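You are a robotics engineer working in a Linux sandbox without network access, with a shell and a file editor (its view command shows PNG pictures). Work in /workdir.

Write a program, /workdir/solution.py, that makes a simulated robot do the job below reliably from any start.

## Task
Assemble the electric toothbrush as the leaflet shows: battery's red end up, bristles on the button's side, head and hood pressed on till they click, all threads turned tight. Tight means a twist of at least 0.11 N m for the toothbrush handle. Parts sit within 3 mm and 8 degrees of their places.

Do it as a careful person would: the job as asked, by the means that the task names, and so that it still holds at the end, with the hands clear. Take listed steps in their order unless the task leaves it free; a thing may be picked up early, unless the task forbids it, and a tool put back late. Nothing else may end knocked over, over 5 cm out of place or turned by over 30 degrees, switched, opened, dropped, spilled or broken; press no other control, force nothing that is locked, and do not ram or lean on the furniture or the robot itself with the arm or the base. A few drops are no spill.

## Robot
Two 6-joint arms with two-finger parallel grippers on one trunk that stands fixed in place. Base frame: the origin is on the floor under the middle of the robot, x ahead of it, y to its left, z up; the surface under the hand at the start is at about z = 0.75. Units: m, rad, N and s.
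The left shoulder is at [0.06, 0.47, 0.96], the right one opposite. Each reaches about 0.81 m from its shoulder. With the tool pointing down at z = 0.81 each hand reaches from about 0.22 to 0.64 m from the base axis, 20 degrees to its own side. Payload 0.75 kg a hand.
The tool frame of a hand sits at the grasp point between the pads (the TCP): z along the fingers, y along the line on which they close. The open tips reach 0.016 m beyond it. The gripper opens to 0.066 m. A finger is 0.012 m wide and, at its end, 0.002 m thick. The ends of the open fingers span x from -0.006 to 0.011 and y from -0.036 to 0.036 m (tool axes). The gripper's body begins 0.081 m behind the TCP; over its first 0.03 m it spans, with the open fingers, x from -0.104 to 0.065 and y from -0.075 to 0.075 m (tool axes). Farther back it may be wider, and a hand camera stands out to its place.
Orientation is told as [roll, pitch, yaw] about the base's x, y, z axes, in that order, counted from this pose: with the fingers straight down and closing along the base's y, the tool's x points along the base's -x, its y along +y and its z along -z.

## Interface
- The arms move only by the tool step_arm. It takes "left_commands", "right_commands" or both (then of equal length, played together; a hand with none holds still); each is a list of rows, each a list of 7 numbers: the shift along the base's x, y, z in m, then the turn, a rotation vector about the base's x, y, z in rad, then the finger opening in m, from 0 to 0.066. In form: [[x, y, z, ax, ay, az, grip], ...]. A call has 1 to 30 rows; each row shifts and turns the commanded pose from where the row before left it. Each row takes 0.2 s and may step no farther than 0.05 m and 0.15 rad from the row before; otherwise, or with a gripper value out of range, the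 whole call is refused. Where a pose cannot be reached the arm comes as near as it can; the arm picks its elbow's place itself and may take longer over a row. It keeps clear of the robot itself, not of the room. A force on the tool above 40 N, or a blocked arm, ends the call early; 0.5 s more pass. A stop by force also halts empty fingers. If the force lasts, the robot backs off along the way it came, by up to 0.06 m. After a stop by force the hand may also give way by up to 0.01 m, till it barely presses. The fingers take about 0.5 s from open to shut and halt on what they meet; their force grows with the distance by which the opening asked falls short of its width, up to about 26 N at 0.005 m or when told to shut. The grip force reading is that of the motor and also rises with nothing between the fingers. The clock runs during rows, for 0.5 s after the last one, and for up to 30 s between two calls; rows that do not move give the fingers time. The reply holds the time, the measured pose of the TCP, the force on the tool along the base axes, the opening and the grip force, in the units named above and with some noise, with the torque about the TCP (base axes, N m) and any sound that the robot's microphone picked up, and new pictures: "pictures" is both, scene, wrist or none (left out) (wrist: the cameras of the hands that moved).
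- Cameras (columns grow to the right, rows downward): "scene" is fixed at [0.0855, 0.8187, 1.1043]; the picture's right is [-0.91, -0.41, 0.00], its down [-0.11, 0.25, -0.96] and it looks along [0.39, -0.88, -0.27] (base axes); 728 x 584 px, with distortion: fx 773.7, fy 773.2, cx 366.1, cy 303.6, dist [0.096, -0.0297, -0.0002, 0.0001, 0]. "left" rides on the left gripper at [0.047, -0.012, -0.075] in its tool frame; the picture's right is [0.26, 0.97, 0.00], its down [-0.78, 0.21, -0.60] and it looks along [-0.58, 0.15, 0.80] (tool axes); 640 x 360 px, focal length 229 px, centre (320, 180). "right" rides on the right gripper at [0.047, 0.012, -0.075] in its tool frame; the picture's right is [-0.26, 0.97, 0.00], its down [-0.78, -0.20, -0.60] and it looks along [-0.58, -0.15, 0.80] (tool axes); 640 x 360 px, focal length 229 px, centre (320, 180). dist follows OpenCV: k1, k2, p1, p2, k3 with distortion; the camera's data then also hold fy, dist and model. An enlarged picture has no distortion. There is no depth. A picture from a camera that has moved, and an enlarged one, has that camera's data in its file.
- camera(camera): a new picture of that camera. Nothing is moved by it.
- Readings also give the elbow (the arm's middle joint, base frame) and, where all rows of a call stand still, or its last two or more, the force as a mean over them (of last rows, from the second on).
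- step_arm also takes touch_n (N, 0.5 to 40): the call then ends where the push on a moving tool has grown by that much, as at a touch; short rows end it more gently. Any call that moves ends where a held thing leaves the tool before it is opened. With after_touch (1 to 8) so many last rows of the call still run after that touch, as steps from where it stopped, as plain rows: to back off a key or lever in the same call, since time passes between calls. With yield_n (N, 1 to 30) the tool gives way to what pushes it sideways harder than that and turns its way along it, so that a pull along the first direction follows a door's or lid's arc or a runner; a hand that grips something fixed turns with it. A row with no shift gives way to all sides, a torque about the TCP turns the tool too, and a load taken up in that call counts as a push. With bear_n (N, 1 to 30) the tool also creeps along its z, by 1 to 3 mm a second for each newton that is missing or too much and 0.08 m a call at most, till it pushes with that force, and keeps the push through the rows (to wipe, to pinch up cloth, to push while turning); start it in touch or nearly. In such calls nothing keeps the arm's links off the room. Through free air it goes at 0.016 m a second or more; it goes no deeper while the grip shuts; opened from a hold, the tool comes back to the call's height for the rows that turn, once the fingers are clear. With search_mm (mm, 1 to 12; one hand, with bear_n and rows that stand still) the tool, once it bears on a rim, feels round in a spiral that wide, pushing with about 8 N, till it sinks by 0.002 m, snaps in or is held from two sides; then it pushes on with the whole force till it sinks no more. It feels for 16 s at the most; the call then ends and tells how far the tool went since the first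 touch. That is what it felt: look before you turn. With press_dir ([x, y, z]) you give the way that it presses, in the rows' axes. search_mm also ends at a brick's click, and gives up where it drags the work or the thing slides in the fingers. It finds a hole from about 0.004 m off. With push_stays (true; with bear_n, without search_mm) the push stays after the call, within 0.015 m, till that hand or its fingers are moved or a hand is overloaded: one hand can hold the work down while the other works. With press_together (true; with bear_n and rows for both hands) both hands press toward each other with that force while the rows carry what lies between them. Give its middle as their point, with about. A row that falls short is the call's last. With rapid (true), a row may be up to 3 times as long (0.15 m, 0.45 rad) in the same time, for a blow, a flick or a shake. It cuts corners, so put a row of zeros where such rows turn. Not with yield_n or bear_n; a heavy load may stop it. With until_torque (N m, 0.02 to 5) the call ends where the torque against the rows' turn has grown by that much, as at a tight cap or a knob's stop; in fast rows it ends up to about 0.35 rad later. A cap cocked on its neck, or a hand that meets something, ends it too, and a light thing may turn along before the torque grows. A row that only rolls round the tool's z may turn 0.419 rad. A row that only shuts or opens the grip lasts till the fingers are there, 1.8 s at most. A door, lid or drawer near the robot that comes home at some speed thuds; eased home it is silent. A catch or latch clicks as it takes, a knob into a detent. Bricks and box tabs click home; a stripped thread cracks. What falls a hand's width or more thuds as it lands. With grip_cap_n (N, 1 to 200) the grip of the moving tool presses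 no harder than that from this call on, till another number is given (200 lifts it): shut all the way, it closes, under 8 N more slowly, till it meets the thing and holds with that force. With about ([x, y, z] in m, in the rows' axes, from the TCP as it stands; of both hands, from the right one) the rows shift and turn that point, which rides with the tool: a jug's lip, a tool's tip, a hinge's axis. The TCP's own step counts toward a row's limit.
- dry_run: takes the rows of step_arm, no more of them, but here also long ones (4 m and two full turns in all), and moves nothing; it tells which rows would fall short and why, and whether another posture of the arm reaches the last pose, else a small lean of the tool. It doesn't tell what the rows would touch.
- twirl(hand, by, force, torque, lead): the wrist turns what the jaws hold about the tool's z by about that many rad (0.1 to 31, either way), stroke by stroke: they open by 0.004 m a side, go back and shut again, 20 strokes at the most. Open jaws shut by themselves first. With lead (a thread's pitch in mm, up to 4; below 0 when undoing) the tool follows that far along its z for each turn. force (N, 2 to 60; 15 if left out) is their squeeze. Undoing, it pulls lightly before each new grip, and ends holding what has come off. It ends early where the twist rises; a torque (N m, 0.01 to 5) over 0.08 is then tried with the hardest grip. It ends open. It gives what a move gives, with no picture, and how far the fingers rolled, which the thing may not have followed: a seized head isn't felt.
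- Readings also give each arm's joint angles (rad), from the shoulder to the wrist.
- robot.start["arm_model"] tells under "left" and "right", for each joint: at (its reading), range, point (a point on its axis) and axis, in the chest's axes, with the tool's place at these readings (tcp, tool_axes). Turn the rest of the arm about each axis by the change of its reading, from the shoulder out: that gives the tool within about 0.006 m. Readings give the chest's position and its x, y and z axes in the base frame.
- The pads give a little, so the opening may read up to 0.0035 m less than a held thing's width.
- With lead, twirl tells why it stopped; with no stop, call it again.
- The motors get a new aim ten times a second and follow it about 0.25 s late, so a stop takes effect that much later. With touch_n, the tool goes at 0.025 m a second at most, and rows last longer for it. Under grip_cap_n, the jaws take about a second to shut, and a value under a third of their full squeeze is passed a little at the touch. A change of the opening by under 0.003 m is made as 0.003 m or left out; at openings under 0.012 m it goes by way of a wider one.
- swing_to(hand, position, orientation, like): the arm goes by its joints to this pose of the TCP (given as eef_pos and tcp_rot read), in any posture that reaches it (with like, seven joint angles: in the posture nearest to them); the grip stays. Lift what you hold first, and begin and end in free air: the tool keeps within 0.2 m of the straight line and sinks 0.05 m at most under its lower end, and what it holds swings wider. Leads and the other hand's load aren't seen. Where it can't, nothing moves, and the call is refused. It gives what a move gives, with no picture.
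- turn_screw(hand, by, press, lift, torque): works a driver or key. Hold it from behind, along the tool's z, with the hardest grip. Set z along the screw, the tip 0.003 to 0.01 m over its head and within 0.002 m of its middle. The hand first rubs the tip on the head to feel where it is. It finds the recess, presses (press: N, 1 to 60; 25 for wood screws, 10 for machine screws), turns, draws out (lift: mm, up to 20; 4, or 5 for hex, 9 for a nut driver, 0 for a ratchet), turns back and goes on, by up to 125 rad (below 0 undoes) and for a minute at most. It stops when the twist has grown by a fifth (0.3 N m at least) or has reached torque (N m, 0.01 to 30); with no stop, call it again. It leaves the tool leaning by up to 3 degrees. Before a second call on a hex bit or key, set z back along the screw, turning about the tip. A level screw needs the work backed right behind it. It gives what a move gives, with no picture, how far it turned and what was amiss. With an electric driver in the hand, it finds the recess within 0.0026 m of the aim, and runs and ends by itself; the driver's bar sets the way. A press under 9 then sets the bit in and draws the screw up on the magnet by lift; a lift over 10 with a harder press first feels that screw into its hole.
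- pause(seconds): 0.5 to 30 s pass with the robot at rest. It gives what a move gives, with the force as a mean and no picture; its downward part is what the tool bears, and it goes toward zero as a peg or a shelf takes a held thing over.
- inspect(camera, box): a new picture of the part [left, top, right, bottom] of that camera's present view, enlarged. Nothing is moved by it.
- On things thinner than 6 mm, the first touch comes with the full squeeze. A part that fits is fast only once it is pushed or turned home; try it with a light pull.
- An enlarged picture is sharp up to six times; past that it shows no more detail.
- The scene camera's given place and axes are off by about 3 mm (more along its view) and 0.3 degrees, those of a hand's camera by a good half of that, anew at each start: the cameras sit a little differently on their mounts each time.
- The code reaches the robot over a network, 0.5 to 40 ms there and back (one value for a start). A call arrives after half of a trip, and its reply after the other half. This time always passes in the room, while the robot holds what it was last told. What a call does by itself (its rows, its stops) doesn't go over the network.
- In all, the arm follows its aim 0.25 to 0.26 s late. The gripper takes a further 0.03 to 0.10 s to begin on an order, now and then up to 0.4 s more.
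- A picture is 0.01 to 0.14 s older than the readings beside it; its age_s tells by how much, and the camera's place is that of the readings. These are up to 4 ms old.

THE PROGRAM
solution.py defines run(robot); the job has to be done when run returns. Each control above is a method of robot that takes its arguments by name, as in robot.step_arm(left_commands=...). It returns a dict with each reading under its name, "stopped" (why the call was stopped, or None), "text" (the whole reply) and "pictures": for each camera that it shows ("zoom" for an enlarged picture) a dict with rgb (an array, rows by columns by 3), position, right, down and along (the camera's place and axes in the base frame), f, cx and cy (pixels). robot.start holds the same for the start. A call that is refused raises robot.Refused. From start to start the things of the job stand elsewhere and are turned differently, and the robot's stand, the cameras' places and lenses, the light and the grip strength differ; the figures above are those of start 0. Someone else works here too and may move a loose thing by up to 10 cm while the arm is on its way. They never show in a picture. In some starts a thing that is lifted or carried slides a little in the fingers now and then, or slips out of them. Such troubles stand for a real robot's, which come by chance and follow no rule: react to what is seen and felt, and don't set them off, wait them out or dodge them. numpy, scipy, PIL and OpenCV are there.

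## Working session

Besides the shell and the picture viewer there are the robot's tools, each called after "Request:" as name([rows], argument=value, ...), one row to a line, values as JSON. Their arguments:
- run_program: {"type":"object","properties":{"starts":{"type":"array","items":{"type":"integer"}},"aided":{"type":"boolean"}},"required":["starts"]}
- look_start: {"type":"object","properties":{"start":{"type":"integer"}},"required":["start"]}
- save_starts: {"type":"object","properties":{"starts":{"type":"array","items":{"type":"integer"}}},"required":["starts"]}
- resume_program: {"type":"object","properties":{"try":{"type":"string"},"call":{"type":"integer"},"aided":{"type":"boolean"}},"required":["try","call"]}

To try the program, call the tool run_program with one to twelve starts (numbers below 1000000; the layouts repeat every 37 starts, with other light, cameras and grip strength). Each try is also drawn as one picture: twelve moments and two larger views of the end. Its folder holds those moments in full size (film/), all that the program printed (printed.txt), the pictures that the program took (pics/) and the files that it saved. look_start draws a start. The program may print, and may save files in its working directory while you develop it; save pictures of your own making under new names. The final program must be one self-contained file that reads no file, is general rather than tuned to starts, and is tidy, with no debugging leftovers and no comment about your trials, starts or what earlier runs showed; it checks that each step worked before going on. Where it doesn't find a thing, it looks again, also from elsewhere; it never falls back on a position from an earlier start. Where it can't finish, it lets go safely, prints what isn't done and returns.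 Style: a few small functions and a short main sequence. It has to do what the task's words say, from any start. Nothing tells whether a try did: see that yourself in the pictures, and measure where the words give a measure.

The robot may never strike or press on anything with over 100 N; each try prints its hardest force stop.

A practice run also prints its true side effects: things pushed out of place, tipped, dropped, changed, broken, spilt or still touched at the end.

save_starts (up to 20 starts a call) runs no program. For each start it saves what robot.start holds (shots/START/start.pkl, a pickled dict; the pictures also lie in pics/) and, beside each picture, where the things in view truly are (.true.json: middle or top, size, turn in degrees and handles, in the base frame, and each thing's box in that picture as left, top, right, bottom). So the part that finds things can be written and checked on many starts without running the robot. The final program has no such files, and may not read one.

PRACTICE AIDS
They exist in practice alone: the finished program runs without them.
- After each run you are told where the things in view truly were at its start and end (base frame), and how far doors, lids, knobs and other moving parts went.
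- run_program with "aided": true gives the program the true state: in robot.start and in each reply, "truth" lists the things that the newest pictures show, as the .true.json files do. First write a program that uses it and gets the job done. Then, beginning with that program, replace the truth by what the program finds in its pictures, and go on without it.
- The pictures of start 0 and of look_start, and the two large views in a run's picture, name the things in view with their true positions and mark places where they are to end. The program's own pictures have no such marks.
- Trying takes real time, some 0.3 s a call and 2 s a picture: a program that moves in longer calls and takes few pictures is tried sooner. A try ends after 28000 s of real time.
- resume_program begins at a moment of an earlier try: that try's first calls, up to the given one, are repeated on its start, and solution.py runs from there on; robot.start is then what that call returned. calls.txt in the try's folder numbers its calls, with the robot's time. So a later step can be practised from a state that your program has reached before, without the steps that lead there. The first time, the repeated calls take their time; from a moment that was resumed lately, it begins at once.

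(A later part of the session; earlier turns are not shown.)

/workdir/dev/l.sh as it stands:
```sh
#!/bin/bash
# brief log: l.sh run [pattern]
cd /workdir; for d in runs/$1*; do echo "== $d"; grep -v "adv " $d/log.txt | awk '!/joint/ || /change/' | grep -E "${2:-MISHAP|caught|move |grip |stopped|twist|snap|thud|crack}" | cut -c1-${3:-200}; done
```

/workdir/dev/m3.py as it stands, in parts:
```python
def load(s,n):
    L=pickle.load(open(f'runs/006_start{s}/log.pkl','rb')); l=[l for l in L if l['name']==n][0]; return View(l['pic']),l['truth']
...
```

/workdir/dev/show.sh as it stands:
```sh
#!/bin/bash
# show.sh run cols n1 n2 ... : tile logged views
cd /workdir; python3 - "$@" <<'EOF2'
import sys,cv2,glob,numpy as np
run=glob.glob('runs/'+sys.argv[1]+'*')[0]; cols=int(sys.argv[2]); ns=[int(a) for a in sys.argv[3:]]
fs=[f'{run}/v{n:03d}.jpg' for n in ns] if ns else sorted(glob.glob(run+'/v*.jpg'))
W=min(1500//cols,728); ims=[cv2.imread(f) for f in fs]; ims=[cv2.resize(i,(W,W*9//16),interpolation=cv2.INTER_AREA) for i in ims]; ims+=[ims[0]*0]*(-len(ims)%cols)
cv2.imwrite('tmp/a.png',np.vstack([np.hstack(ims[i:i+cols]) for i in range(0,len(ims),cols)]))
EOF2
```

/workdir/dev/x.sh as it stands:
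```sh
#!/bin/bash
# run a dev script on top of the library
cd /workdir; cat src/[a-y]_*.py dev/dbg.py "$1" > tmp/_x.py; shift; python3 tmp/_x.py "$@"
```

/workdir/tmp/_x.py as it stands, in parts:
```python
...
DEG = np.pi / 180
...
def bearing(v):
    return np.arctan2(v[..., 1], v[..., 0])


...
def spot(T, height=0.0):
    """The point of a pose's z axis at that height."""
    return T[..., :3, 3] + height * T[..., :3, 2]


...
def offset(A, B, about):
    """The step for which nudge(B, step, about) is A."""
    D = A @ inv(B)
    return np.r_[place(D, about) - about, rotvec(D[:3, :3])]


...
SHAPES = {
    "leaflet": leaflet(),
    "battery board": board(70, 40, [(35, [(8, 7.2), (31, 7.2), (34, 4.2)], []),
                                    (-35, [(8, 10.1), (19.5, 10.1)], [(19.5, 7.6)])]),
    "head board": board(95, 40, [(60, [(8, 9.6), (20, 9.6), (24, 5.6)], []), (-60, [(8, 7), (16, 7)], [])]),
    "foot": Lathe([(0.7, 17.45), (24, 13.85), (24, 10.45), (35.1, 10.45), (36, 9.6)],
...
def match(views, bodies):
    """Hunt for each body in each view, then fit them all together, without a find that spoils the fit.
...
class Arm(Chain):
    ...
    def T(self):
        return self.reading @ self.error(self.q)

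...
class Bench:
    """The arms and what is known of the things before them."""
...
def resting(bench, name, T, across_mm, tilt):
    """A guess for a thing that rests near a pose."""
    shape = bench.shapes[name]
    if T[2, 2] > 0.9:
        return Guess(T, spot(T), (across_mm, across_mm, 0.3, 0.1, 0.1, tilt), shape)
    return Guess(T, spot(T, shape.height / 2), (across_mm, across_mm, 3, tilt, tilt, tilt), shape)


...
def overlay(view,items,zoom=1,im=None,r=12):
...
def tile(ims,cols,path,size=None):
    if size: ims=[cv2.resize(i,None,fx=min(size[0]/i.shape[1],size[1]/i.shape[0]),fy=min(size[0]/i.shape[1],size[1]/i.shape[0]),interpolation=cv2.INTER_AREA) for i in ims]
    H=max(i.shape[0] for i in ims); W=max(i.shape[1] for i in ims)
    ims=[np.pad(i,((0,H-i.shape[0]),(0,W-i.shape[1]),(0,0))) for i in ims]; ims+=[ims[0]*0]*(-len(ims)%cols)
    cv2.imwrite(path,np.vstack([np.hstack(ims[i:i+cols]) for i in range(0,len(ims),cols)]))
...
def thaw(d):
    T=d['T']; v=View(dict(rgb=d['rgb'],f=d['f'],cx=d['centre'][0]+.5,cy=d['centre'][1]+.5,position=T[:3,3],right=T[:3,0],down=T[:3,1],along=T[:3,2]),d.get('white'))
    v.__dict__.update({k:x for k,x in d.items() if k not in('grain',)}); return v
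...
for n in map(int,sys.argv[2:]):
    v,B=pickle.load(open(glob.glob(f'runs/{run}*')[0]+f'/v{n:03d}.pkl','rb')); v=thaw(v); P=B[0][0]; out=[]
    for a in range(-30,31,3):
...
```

```bash
cd /workdir; dev/l.sh 042_start75 "." 250 | grep -v "landmark\|^- roll\|button" | sed 's/tilt=\[.*//' | head -120
```

```text
== runs/042_start75
- find ring 0.41 at=[318.5,-73.7,769.3] axis=[-0.0,-0.0,1.0]
- find battery 0.6 at=[389.6,343.9,756.4] axis=[0.04,1.0,-0.03]
- find handle 0.5 at=[416.6,264.1,768.5] axis=[-0.77,0.63,0.1]
- find head 0.4 at=[337.0,-131.4,790.1] axis=[-0.0,-0.0,1.0]
- find hood 0.36 at=[375.0,-116.8,769.4] axis=[-0.32,-0.95,0.01]
0 sight ring 0.72
1 examine ring [0.72]
2 sight battery 0.63
3 examine battery [0.64]
4 sight handle 0.69
5 examine handle [0.69]
6 sight head 0.52
7 examine head [0.66]
8 sight hood 0.61
9 examine hood [0.61, 0.55]
10 sight hood 0.6
11 examine hood [0.61, 0.55]
   TRUTH finding the parts foot[377,65,768]y-92t0 battery[394,348,757]y178t90 ring[322,-68,770]y-72t0 handle[421,268,769]y-79t84 head[340,-125,790]y-72t0 hood[378,-111,770]y88t90
   AT {'foot': [373, 60, 768], 'ring': [317, -74, 769], 'battery': [393, 345, 759], 'handle': [419, 265, 771], 'head': [337, -131, 790], 'hood': [373, -117, 770]}
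   [s1 @54 t=81 528MB]
- site  here=[0.37,0.06,0.75] cost=0.01 best=[0.37,0.06,0.75] there=0.01
   TRUTH standing the foot foot[377,65,768]y-92t0 battery[394,348,757]y178t90 ring[322,-68,770]y-72t0 handle[421,268,769]y-79t84 head[340,-125,790]y-72t0 hood[378,-111,770]y88t90
   [s2 @55 t=81 528MB]
- grip battery cost=1.9 tilt=70.0 left=1.0 take=0.31
12 sight battery 0.65
- grasp battery miss=[-0.68,-0.31,-0.28] turn=[-0.06,-0.66,-0.01]
- gap battery gap=12.9 force=30.4
   [battery_held @66 t=83 528MB]
   !67 step_arm {'stopped': 'stopped in row 10 (left hand): the held thing left the tool; the commanded pose is now the measured one', 'stopped in row 10 (left hand)': 'the held thing left the tool; the commanded pose is now the measured one'}
   MISHAP @67 Mishap('the left arm stopped: stopped in row 10 (left hand): the held thing left the tool; the commanded pose is now the measured one') fetch:1813 rise:1465 glide:730 follow:716 _act2:2030 act:674
   TRUTH mishap foot[377,65,768]y-92t0 battery[383,347,757]y177t90 ring[322,-68,770]y-72t0 handle[421,268,769]y-79t84 head[340,-125,790]y-72t0 hood[378,-111,770]y88t90
   [m68 @68 t=83 528MB]
- find ring 0.4 at=[318.4,-73.8,769.0] axis=[0.0,-0.0,1.0]
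- find battery 0.6 at=[378.1,343.7,756.1] axis=[0.07,1.0,-0.03]
- find handle 0.5 at=[416.5,263.5,767.8] axis=[-0.77,0.63,0.11]
- find head 0.44 at=[467.8,7.2,757.8] axis=[-0.11,-0.99,-0.01]
- find hood 0.38 at=[375.0,-116.6,769.4] axis=[-0.32,-0.95,0.01]
13 sight ring 0.73
14 examine ring [0.73]
15 sight battery 0.64
16 examine battery [0.65]
17 sight handle 0.66
18 examine handle [0.66]
19 sight head 0.2
20 sight head 0.28
21 sight head 0.68
22 examine head [0.68]
23 sight hood 0.59
24 examine hood [0.6, 0.53]
25 sight hood 0.65
26 examine hood [0.63, 0.57]
- grip battery cost=2.1 tilt=62.0 left=1.0 take=0.36
27 sight battery 0.62
- grasp battery miss=[-0.5,0.46,-0.13] turn=[-0.09,-0.98,-0.16]
- gap battery gap=12.9 force=31.6
   [battery_held @143 t=169 571MB]
- refused left q=[0.3,0.2,2.2,0.4,0.6,0.8] to=[0.9,0.2,2.2,0.0,-0.3,0.0]
28 load battery 0.68 change=[-0.6,1.1,-1.5,-0.4,0.3,-0.0]
   [battery_brought @152 t=170 571MB]
30 joint battery [0.67, 0.71] change=[-0.4,0.3,-1.7,-0.2,0.1,0.0] off=[-0.2,0.9,65.7] 
32 joint battery [0.63, 0.73] change=[-0.1,-0.3,1.8,-0.5,-0.5,0.0] off=[-0.0,0.6,46.6] 
34 joint battery [0.59, 0.73] change=[-0.68,0.36,-0.02,0.33,0.43,0.02] off=[-1.1,2.2,36.7] 
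- caught battery at=36.3
36 joint battery [0.65, 0.72] change=[-0.04,0.09,-0.1,-0.4,-0.46,0.01] off=[1.3,3.7,54.1] 
38 joint battery [0.62, 0.72] change=[0.11,-0.25,0.28,0.09,0.06,-0.0] off=[-0.7,1.4,43.2] 
40 joint battery [0.59, 0.74] change=[-0.49,0.42,-0.13,0.4,0.34,0.0] off=[-1.0,2.1,36.6] 
- caught battery at=36.2
42 joint battery [0.64, 0.7] change=[-0.14,0.07,-0.13,-0.49,-0.57,0.02] off=[1.0,4.2,54.3] 
44 joint battery [0.63, 0.72] change=[0.25,-0.28,0.25,0.29,0.25,-0.0] off=[-1.5,1.2,45.4] 
46 joint battery [0.62, 0.73] change=[0.08,-0.34,-0.02,-0.02,0.04,-0.01] off=[-1.3,0.7,44.7] 
48 joint battery [0.58, 0.74] change=[-0.49,0.54,-0.18,0.25,0.22,0.0] off=[-1.6,2.5,36.6] 
- caught battery at=36.2
50 joint battery [0.61, 0.7] change=[-0.24,0.24,-0.02,-0.45,-0.48,0.01] off=[0.4,3.8,53.7] 
52 joint battery [0.61, 0.73] change=[0.43,-0.37,0.04,-0.09,0.06,0.0] off=[-0.6,0.6,45.0] 
54 joint battery [0.58, 0.75] change=[-0.51,0.54,0.14,0.2,0.16,0.0] off=[-0.9,2.7,36.6] 
- caught battery at=36.3
   MISHAP @270 Mishap('the battery does not go on') fit_part:1840 thread_on:1682
   TRUTH mishap foot[388,51,768]y-92t0 battery[387,55,829]y-43t1 ring[322,-68,770]y-72t0 handle[421,268,769]y-79t84 head[340,-125,790]y-72t0 hood[378,-111,770]y88t90
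   [m271 @271 t=182 571MB]
- find ring 0.29 at=[365.5,284.7,762.1] axis=[0.0,-0.0,1.0]
- find handle 0.48 at=[415.7,264.0,767.9] axis=[-0.77,0.62,0.13]
- find head 0.42 at=[466.7,13.7,756.9] axis=[0.07,1.0,0.03]
- find hood 0.36 at=[374.3,-116.5,769.4] axis=[-0.32,-0.95,0.01]
55 sight ring 0.26
56 sight ring 0.7
57 examine ring [0.71]
58 sight handle 0.63
59 examine handle [0.63]
60 sight head 0.09
61 sight head 0.2
62 sight head 0.71
63 examine head [0.72]
64 sight hood 0.59
65 examine hood [0.59, 0.52]
66 sight hood 0.65
67 examine hood [0.62, 0.54]
- refused left q=[0.3,-0.1,2.0,-0.4,0.6,0.3] to=[0.6,0.4,2.3,-1.2,-0.9,0.4]
68 load battery 0.62 change=[0.0,-4.5,-3.4,-1.6,-0.2,0.0]
- down battery miss=[-0.5,2.2,0.1]
69 sight battery 0.67
- grip battery cost=1.2 tilt=-0.0 left=1.0 take=0.0
70 sight battery 0.57
- grasp battery miss=[0.9,-1.1,0.0] turn=[-0.42,-0.22,-0.11]
- gap battery gap=12.5 force=30.9
   [battery_held @365 t=234 571MB]
71 load battery 0.57 change=[0.3,-0.96,-0.35,0.33,0.18,-0.04]
   [battery_brought @373 t=235 571MB]
73 joint battery [0.66, 0.72] change=[0.41,-0.21,-0.21,-0.06,0.01,0.01] off=[1.3,-0.1,65.5] 
75 joint battery [0.64, 0.73] change=[-0.35,0.67,0.37,0.05,0.09,-0.01] off=[-1.8,1.5,43.7] 
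77 joint battery [0.62, 0.75] change=[0.17,-0.01,-0.09,-0.02,0.08,0.0] off=[0.7,0.3,44.3] 
79 joint battery [0.53, 0.77] change=[0.2,-0.03,-0.16,0.6,-0.11,-0.02] off=[0.2,0.2,11.4] 
81 joint battery [0.6, 0.75] change=[0.28,-0.12,0.65,0.58,0.27,-0.05] off=[-0.2,0.3,6.7] 
   TRUTH putting the battery in foot[388,51,768]y-92t0 battery[388,51,781]y-78t0 ring[322,-68,770]y-72t0 handle[421,268,769]y-79t84 head[340,-125,790]y-72t0 hood[378,-111,770]y88t90
   [s3 @414 t=241 571MB]
- grip handle cost=2.1 tilt=70.0 left=1.0 take=0.06
82 sight handle 0.66
- grasp handle miss=[2.0,0.5,-0.3] turn=[0.48,0.63,0.31]
- gap handle gap=26.2 force=31.0
   [handle_held @427 t=242 571MB]
```

```bash
cd /workdir; awk '/battery_brought/{p=1} p' runs/042_start75/log.txt | awk '!/joint/ || /change/' | cut -c1-210 | head -16; dev/show.sh 042_start75 2 31 32 33 34
```

```text
   [battery_brought @152 t=170 571MB]
30 joint battery [0.67, 0.71] change=[-0.4,0.3,-1.7,-0.2,0.1,0.0] off=[-0.2,0.9,65.7] tilt=[0.79,0.59] spin=37.9
   adv 10.5/1.8 9.4/2.6 8.9/3.3 5.4/1.6 3.0/1.4 -0.5/0.6
   adv 3.4/0.9 -0.3/1.2
32 joint battery [0.63, 0.73] change=[-0.1,-0.3,1.8,-0.5,-0.5,0.0] off=[-0.0,0.6,46.6] tilt=[-0.8,1.3] spin=37.9
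   adv 29.6/1.7 25.7/2.6 24.4/1.1 24.5/2.1 24.6/3.2 24.7/2.5
34 joint battery [0.59, 0.73] change=[-0.68,0.36,-0.02,0.33,0.43,0.02] off=[-1.1,2.2,36.7] tilt=[-0.6,1.4] spin=38.0
- caught battery at=36.3
36 joint battery [0.65, 0.72] change=[-0.04,0.09,-0.1,-0.4,-0.46,0.01] off=[1.3,3.7,54.1] tilt=[-0.8,1.6] spin=38.2
   adv 11.3/2.3 10.7/3.0 8.8/2.2 6.3/0.7 2.6/0.2 -0.1/0.1
   adv 4.6/0.6 0.8/1.0 -2.1/1.8
38 joint battery [0.62, 0.72] change=[0.11,-0.25,0.28,0.09,0.06,-0.0] off=[-0.7,1.4,43.2] tilt=[-0.0,0.6] spin=38.0
   adv 27.1/2.7 24.7/1.1 24.7/1.3 24.6/2.9 24.7/2.8
40 joint battery [0.59, 0.74] change=[-0.49,0.42,-0.13,0.4,0.34,0.0] off=[-1.0,2.1,36.6] tilt=[0.12,0.69] spin=38.1
- caught battery at=36.2
42 joint battery [0.64, 0.7] change=[-0.14,0.07,-0.13,-0.49,-0.57,0.02] off=[1.0,4.2,54.3] tilt=[-0.4,1.3] spin=38.6
```

View /workdir/tmp/a.png

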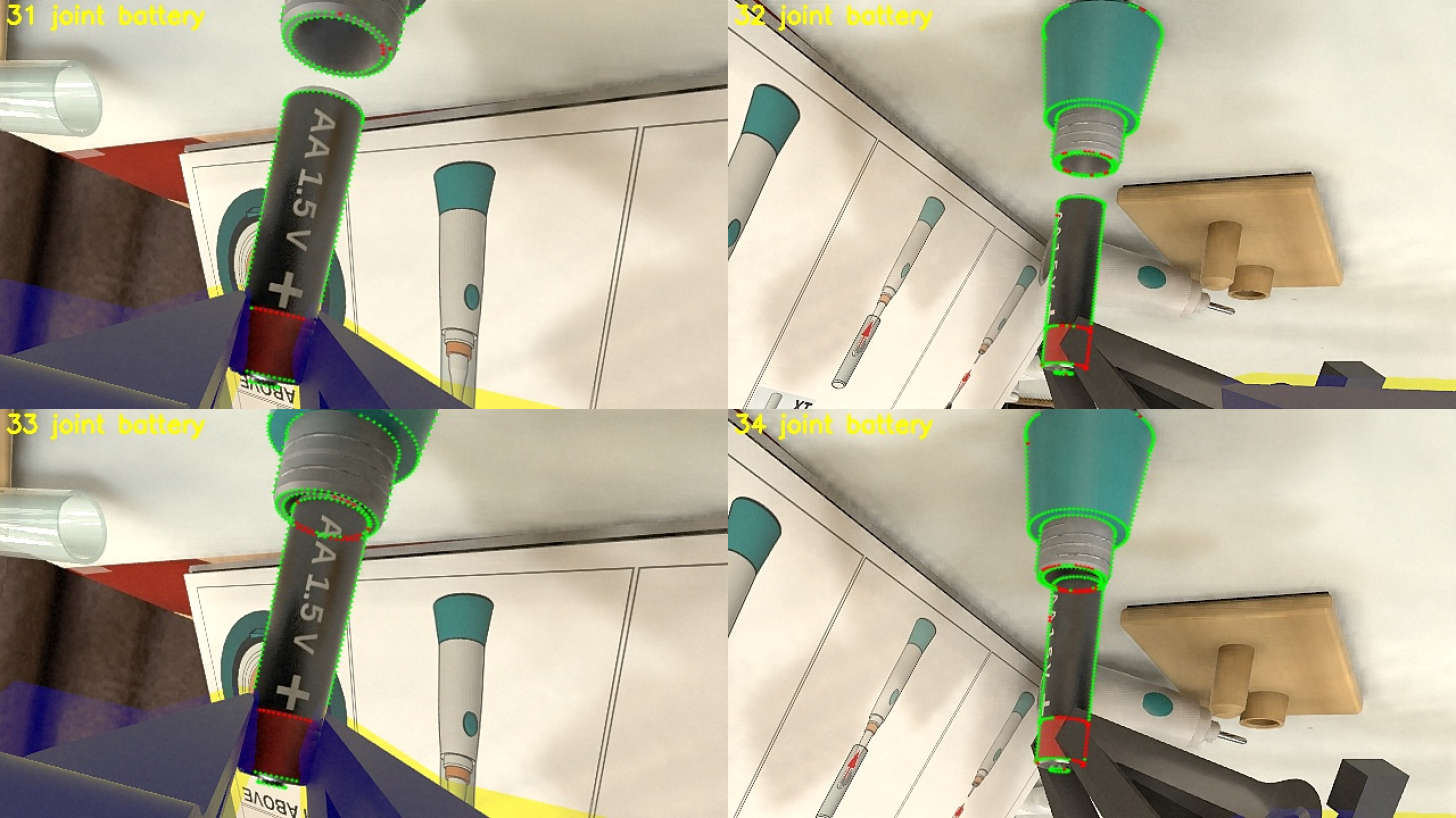

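```bash
cd /workdir; ls runs/042_start75 | grep -v "^v[0-9]"; sed -n 165,170p runs/042_start75/calls.txt | cut -c1-600; dev/l.sh 042_start75 "." 200 | awk '/handle_held/{p=1} p' | grep -v "landmark\|^- roll\|button\|sight\|examine\|find " | sed 's/tilt=\[.*//; s/change=[^ ]* //' | head -70
```

```text
calls.txt
film
film.png
keep_battery_brought.pkl
keep_battery_held.pkl
keep_handle_brought.pkl
keep_handle_held.pkl
keep_m271.pkl
keep_m645.pkl
keep_m68.pkl
keep_m863.pkl
keep_m931.pkl
keep_ring_brought.pkl
keep_ring_held.pkl
keep_s1.pkl
keep_s2.pkl
keep_s3.pkl
keep_s4.pkl
keep_s5.pkl
keep_s6.pkl
log.txt
pics
printed.txt
solution.py
views110.pkl
views302.pkl
views37.pkl
views683.pkl
views899.pkl
165 270.4 s step_arm
166 271.1 s step_arm
167 271.8 s step_arm
168 272.5 s step_arm
169 273.2 s step_arm
170 273.9 s step_arm
   [handle_held @427 t=242 571MB]
- refused left q=[0.4,0.4,1.9,0.5,0.7,2.5] to=[0.9,0.2,2.2,-0.0,-0.5,0.0]
83 load handle 0.6 change=[-0.18,-0.52,-0.76,0.76,-0.07,-0.03]
   [handle_brought @434 t=243 571MB]
85 joint handle [0.7, 0.7] off=[-2.5,-0.4,85.7] 
87 joint handle [0.67, 0.67] off=[0.4,2.5,63.3] 
89 joint handle [0.69, 0.68] off=[0.3,0.9,65.3] 
91 joint handle [0.71, 0.75] off=[0.4,-0.4,44.7] 
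93 joint handle [0.72, 0.71] off=[0.2,-0.1,29.2] 
95 joint handle [0.68, 0.75] off=[0.1,-0.1,29.2] 
   TRUTH putting the handle on foot[387,50,768]y-92t0 battery[387,50,781]y-79t0 ring[322,-68,770]y-72t0 handle[387,50,833]y111t0 head[340,-125,790]y-72t0 hood[378,-111,770]y88t90
   [s4 @490 t=251 571MB]
97 joint handle [0.69, 0.74] off=[0.0,-0.0,29.3] 
- clasp  miss=[0.6,-0.0,1.1] 
- gap handle gap=23.6 force=30.9
- twist  -0.01 F=[2.5,-4.2,22.9] z=104.4
99 joint handle [0.7, 0.74] off=[0.1,0.0,27.2] 
- clasp  miss=[0.19,-0.1,-0.47] 
- gap handle gap=23.6 force=30.6
- twist  0.02 F=[3.6,-4.7,22.3] z=103.7
101 joint handle [0.71, 0.73] off=[0.1,0.0,25.1] 
- clasp  miss=[0.7,0.03,0.25] 
- gap handle gap=23.6 force=31.3
- twist  0.12 F=[0.3,0.6,28.2] z=101.8
103 joint handle [0.7, 0.69] off=[0.1,0.1,24.0] 
- clasp  miss=[-0.01,-0.38,-0.14] 
- gap handle gap=23.9 force=30.9
- twist  0.14 F=[-3.2,4.5,30.4] z=100.8
105 joint handle [0.69, 0.62] off=[0.1,0.1,23.9] 
- clasp  miss=[-0.21,-0.6,-0.61] 
- gap handle gap=23.6 force=30.7
- twist  0.15 F=[-1.2,2.1,30.7] z=96.4
107 joint handle [0.64, 0.7] off=[0.2,0.1,24.0] 
   TRUTH screwing the handle tight foot[393,71,768]y-131t0 battery[393,70,781]y-118t0 ring[322,-68,770]y-72t0 handle[393,71,828]y79t0 head[340,-125,790]y-72t0 hood[378,-111,770]y88t90
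   [s5 @637 t=259 571MB]
- grip ring cost=4.3 tilt=-30.0 left=0.0 take=0.42
- move ring to=[297.5,31.0,750.0] axis=[0.0,0.0,1.0] tilt=-0.0 left=0.0
   MISHAP @644 Mishap('the ring is not where it was') fit_part:1836 fetch:1805 plan_grip:1569 move:1542 pick:1454 look_at:1433
   TRUTH mishap foot[393,71,768]y-131t0 battery[393,70,781]y-118t0 ring[322,-68,770]y-72t0 handle[393,71,828]y79t0 head[340,-125,790]y-72t0 hood[378,-111,770]y88t90
   [m645 @645 t=261 571MB]
- grip ring cost=1.5 tilt=20.0 left=1.0 take=0.08
- grasp ring miss=[-0.13,-0.68,-0.51] turn=[0.18,0.31,0.05]
- gap ring gap=15.2 force=31.2
   [ring_held @709 t=325 619MB]
120 load ring 0.68 change=[-0.5,-1.0,-1.8,-0.8,0.3,-0.1]
   [ring_brought @716 t=326 619MB]
122 joint ring [0.68, 0.66] off=[-0.4,-2.0,161.0] 
124 joint ring [0.67, 0.65] off=[2.2,0.1,142.0] 
126 joint ring [0.72, 0.66] off=[-1.0,0.4,120.2] 
128 joint ring [0.69, 0.68] off=[0.9,-0.6,110.3] 
130 joint ring [0.73, 0.7] off=[0.7,-0.3,107.0] 
   TRUTH putting the ring on foot[393,70,768]y-131t0 ring[393,70,861]y-54t0 handle[393,70,828]y79t0 head[340,-125,790]y-73t0 hood[376,-110,770]y158t89
   [s6 @750 t=331 619MB]
- grip head cost=99.0 tilt=-125.0 left=1.0 take=99.0
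- move hood to=[507.6,-246.1,762.0] axis=[-0.64,0.77,0.0] tilt=80.0 left=0.0
- grasp hood miss=[1.3,1.0,-0.0] turn=[-0.44,0.39,0.14]
- gap hood gap=22.4 force=31.1
132 load hood 0.65 change=[1.2,0.1,1.0,-1.7,-1.2,0.4]
- down hood miss=[-0.95,-0.77,0.46]
- grip head cost=99.0 tilt=-125.0 left=1.0 take=99.0
- move hood to=[507.6,-246.1,762.0] axis=[-0.64,0.77,0.0] tilt=80.0 left=0.0
- grasp hood miss=[-0.11,0.42,-0.48] turn=[0.29,0.13,-0.2]
- gap hood gap=22.4 force=31.4
135 load hood 0.63 change=[1.0,-0.3,-0.5,0.3,0.2,0.3]
- down hood miss=[0.11,-0.36,0.54]
- grip head cost=99.0 tilt=-125.0 left=1.0 take=99.0
- move hood to=[507.6,-246.1,762.0] axis=[-0.64,0.77,0.0] tilt=80.0 left=0.0
- grasp hood miss=[1.7,0.9,0.2] turn=[0.01,0.31,-0.09]
- gap hood gap=22.4 force=30.9
138 load hood 0.6 change=[0.74,0.37,-0.09,0.55,0.5,-0.91]
```

```bash
cd /workdir; dev/l.sh 042_start75 "." 200 | awk '/m645/{p=1} p' | grep "find \|sight head\|examine head\|MISHAP" | cut -c1-150 | head -30; awk '/s5 @637/{p=1} p' runs/042_start75/log.txt | head -6 | cut -c1-200; dev/show.sh 042_start75 3 108 19 20 60 61 55
```

```text
- find ring 0.45 at=[318.5,-73.0,769.7] axis=[0.0,-0.0,1.0]
- find head 0.45 at=[466.2,10.8,759.6] axis=[-0.03,1.0,-0.01]
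- find hood 0.37 at=[375.0,-115.6,769.9] axis=[-0.32,-0.95,0.0]
111 sight head 0.35
112 examine head [0.35]
   MISHAP @862 Mishap('the head cannot be brought to the toothbrush') fit_part:1836 fetch:1805 plan_grip:1575
- find head 0.43 at=[337.7,-130.3,790.1] axis=[-0.0,-0.0,1.0]
- find hood 0.5 at=[481.7,-213.9,760.9] axis=[0.65,-0.76,-0.0]
140 sight head 0.66
141 examine head [0.66]
   MISHAP @930 Mishap('the button is not to be seen') fit_part:1836 fetch:1808 face_button:1794 turn_button:1777
   [s5 @637 t=259 571MB]
- grip ring cost=4.3 tilt=-30.0 left=0.0 take=0.42
- move ring to=[297.5,31.0,750.0] axis=[0.0,0.0,1.0] tilt=-0.0 left=0.0
108 sight ring 0.26
   MISHAP @644 Mishap('the ring is not where it was') fit_part:1836 fetch:1805 plan_grip:1569 move:1542 pick:1454 look_at:1433
   TRUTH mishap foot[393,71,768]y-131t0 battery[393,70,781]y-118t0 ring[322,-68,770]y-72t0 handle[393,71,828]y79t0 head[340,-125,790]y-72t0 hood[378,-111,770]y88t90
```

View /workdir/tmp/a.png

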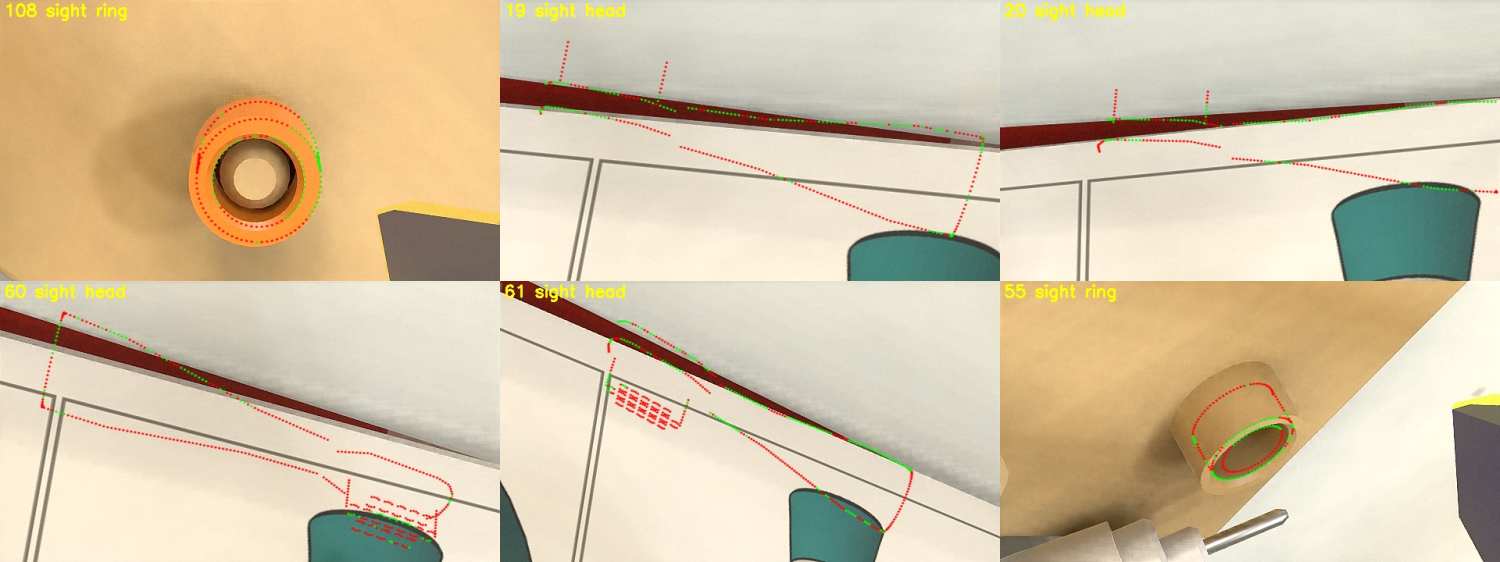

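```bash
cd /workdir; awk '/m863/{p=1} p' runs/042_start75/log.txt | grep -v "landmark\|adv" | cut -c1-150 | tail -22; cat > dev/t6.py <<'EOF'
LOG=lambda *a,**k: None
b=Bench.__new__(Bench); b.shapes=dict(SHAPES); b.built={'foot':0}
run,n,name=sys.argv[1:4]; n=int(n)
v,B=pickle.load(open(glob.glob(f'runs/{run}*')[0]+f'/v{n:03d}.pkl','rb')); v=thaw(v); print('grain',v.grain,'white',v.white,'root',np.sqrt(np.diag(v.root@v.root.T))*np.repeat([1e3,1/DEG],3))
ims=[]
for k in range(4):
    v.T=v.expected; body=resting(b,name,B[0][1],3,4); s=match([v],[body]); print(s,(spot(body.T)-spot(B[0][1]))*1e3,offset(v.T,v.expected,v.about)*np.repeat([1e3,1/DEG],3)); ims.append(overlay(v,[(body.shape,body.T)],r=20))
    if k==0: v.T=v.expected; ims.append(overlay(v,[(body.shape,B[0][1])],r=20))
tile(ims[:4],2,'tmp/a.png',(700,400))
EOF
dev/x.sh dev/t6.py 042_start75 108 ring
```

```text
140 sight head 0.66
141 examine head [0.66]
142 sight hood 0.7
143 examine hood [0.77, 0.7]
144 sight hood 0.72
145 examine hood [0.74, 0.66]
- grip head cost=1.8 tilt=20.0 left=0.0 take=0.0
146 sight foot 0.72
- button  count=0.0 width=0.0 at=0.0 off=-149.0
147 sight foot 0.74
- button  count=0.0 width=0.0 at=0.0 off=-84.9
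148 sight foot 0.69
- button  count=0.0 width=0.0 at=0.0 off=151.4
149 sight foot 0.65
- button  count=236.0 width=29.0 at=-6.8 off=-35.1
150 sight foot 0.71
- button  count=20.0 width=3.0 at=-31.1 off=61.1
151 sight foot 0.69
- button  count=278.0 width=37.0 at=-12.4 off=0.72
   MISHAP @930 Mishap('the button is not to be seen') fit_part:1836 fetch:1808 face_button:1794 turn_button:1777
   TRUTH mishap foot[393,70,768]y-131t0 ring[393,70,861]y-54t0 handle[393,70,828]y79t0 head[340,-125,790]y-75t0 hood[483,-208,762]y42t90
   [m931 @931 t=433 722MB]
grain 0.004867923255923693 white 136.5 root [1.083 1.069 1.094 0.261 0.265 0.255]
[0.122] [-0.032  0.089 -0.012] [ 0.012 -0.006  0.158  0.003 -0.018 -0.001]
[0.281] [ 1.582  2.893 -0.02 ] [-0.196 -0.355  0.242 -0.032 -0.05  -0.002]
[0.122] [-0.032  0.089 -0.012] [ 0.012 -0.006  0.158  0.003 -0.018 -0.001]
[0.278] [ 2.154  2.494 -0.015] [-0.269 -0.309  0.167 -0.028  0.011  0.003]
```

View /workdir/tmp/a.png

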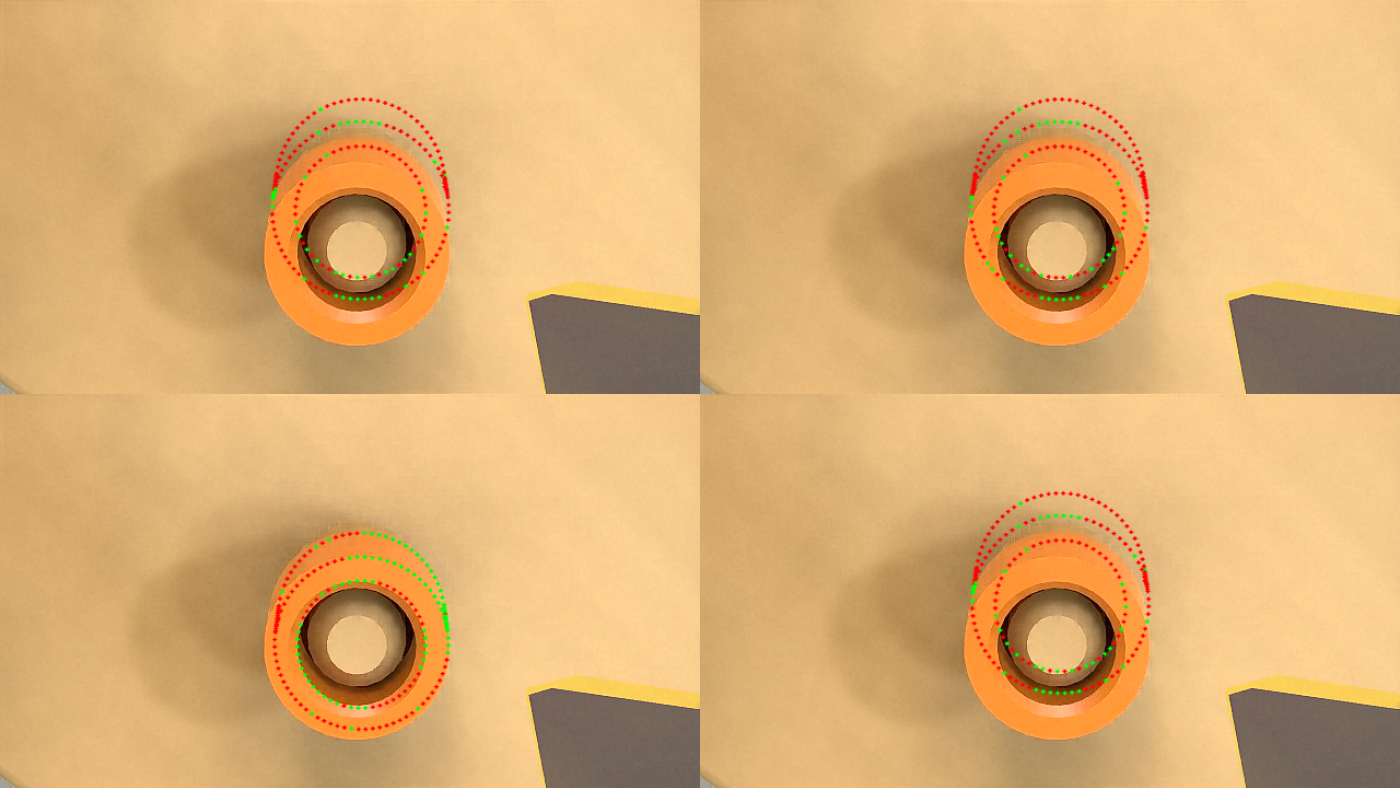

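```bash
cd /workdir; cat > dev/t7.py <<'EOF'
for f in sys.argv[1:]:
    d=pickle.load(open(f,'rb')); print(f[5:],{n:((spot(T)*1e3).round(1).tolist(),T[:3,2].round(2).tolist() if T[2,2]<.99 else round(bearing(T[:3,0])/DEG)) for n,T in d['at'].items()})
EOF
dev/x.sh dev/t7.py runs/042_start75/keep_{s1,s5}.pkl runs/042_start82/keep_s1.pkl;  dev/l.sh 042_start82 "." 200 | grep -v adv | head -34 | cut -c1-230; dev/show.sh 042_start75 2 149 151 56 57
```

```text
042_start75/keep_s1.pkl {'leaflet': ([560.4, 83.8, 750.4], -90), 'head board': ([337.2, -131.2, 749.8], -72), 'battery board': ([365.5, 245.6, 749.9], -90), 'foot': ([373.4, 60.4, 749.6], 0), 'ring': ([317.1, -73.6, 765.3], -72), 'battery': ([391.9, 320.3, 759.2], [0.03, 1.0, -0.01]), 'handle': ([459.7, 230.4, 765.7], [-0.76, 0.64, 0.1]), 'head': ([337.4, -130.5, 757.8], -71), 'hood': ([386.5, -76.8, 769.7], [-0.32, -0.95, 0.0])}
042_start75/keep_s5.pkl {'leaflet': ([558.6, 86.0, 750.7], -91), 'head board': ([336.8, -131.2, 749.7], -72), 'battery board': ([364.8, 246.2, 749.6], -90), 'foot': ([386.9, 59.3, 749.5], 0), 'hood': ([388.7, -75.2, 769.4], [-0.33, -0.95, 0.01]), 'ring': ([317.5, -75.3, 758.8], 0), 'head': ([337.7, -129.6, 757.5], -71)}
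042_start82/keep_s1.pkl {'leaflet': ([544.0, 51.1, 751.0], -88), 'head board': ([367.2, 285.6, 749.7], 83), 'battery board': ([343.6, -81.1, 749.5], 105), 'foot': ([382.2, 67.1, 749.5], 0), 'battery': ([369.0, 126.0, 755.8], [0.91, -0.4, -0.01]), 'handle': ([208.6, 211.5, 766.8], [0.78, -0.62, -0.02]), 'head': ([350.4, -104.1, 757.5], -74), 'hood': ([363.1, -164.2, 838.4], [-0.0, 0.0, -1.0])}
== runs/042_start82
- landmark leaflet 0.47 at=[544.3,56.4,750.0]
- landmark head board 0.38 at=[361.9,234.0,750.1]
- landmark battery board 0.29 at=[344.9,-80.0,749.7]
- landmark foot 0.5 at=[382.0,66.9,750.0]
- landmark leaflet 0.48 at=[544.0,50.7,750.5]
- landmark head board 0.41 at=[367.2,285.9,750.1]
- landmark battery board 0.44 at=[343.5,-80.7,749.7]
- landmark foot 0.56 at=[382.1,67.5,749.7]
- find ring 0.47 at=[335.7,-47.5,764.4] axis=[0.93,-0.13,-0.34]
- find battery 0.53 at=[392.2,116.9,756.1] axis=[0.92,-0.38,-0.02]
- find handle 0.45 at=[250.0,176.1,762.8] axis=[0.79,-0.62,-0.02]
- find head 0.52 at=[349.5,-105.3,789.8] axis=[-0.0,0.0,1.0]
- find hood 0.36 at=[365.3,-162.9,792.1] axis=[0.0,0.0,1.0]
0 sight ring 0.15
1 sight ring 0.11
2 sight ring 0.29
3 sight ring 0.1
4 sight battery 0.65
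5 examine battery [0.65]
6 sight handle 0.66
7 examine handle [0.66]
8 sight head 0.54
9 examine head [0.54]
10 sight hood 0.39
11 examine hood [0.43, 0.39]
12 sight hood 0.52
13 examine hood [0.49, 0.44]
   TRUTH finding the parts foot[389,67,768]y-78t0 battery[399,116,757]y-114t90 ring[341,-47,770]y-75t0 handle[258,177,763]y-127t92 head[355,-105,790]y-75t0 hood[371,-163,800]y-75t0
   AT {'foot': [382, 67, 768], 'battery': [392, 116, 755], 'handle': [251, 178, 766], 'head': [350, -104, 790], 'hood': [363, -164, 796]}
   [s1 @70 t=87 528MB]
- site  here=[0.38,0.07,0.75] cost=0.53 best=[0.31,0.06,0.75] there=0.09
   TRUTH standing the foot foot[389,67,768]y-78t0 battery[399,116,757]y-114t90 ring[341,-47,770]y-75t0 handle[258,177,763]y-127t92 head[355,-105,790]y-75t0 hood[371,-163,800]y-75t0
   [s2 @71 t=87 528MB]
```

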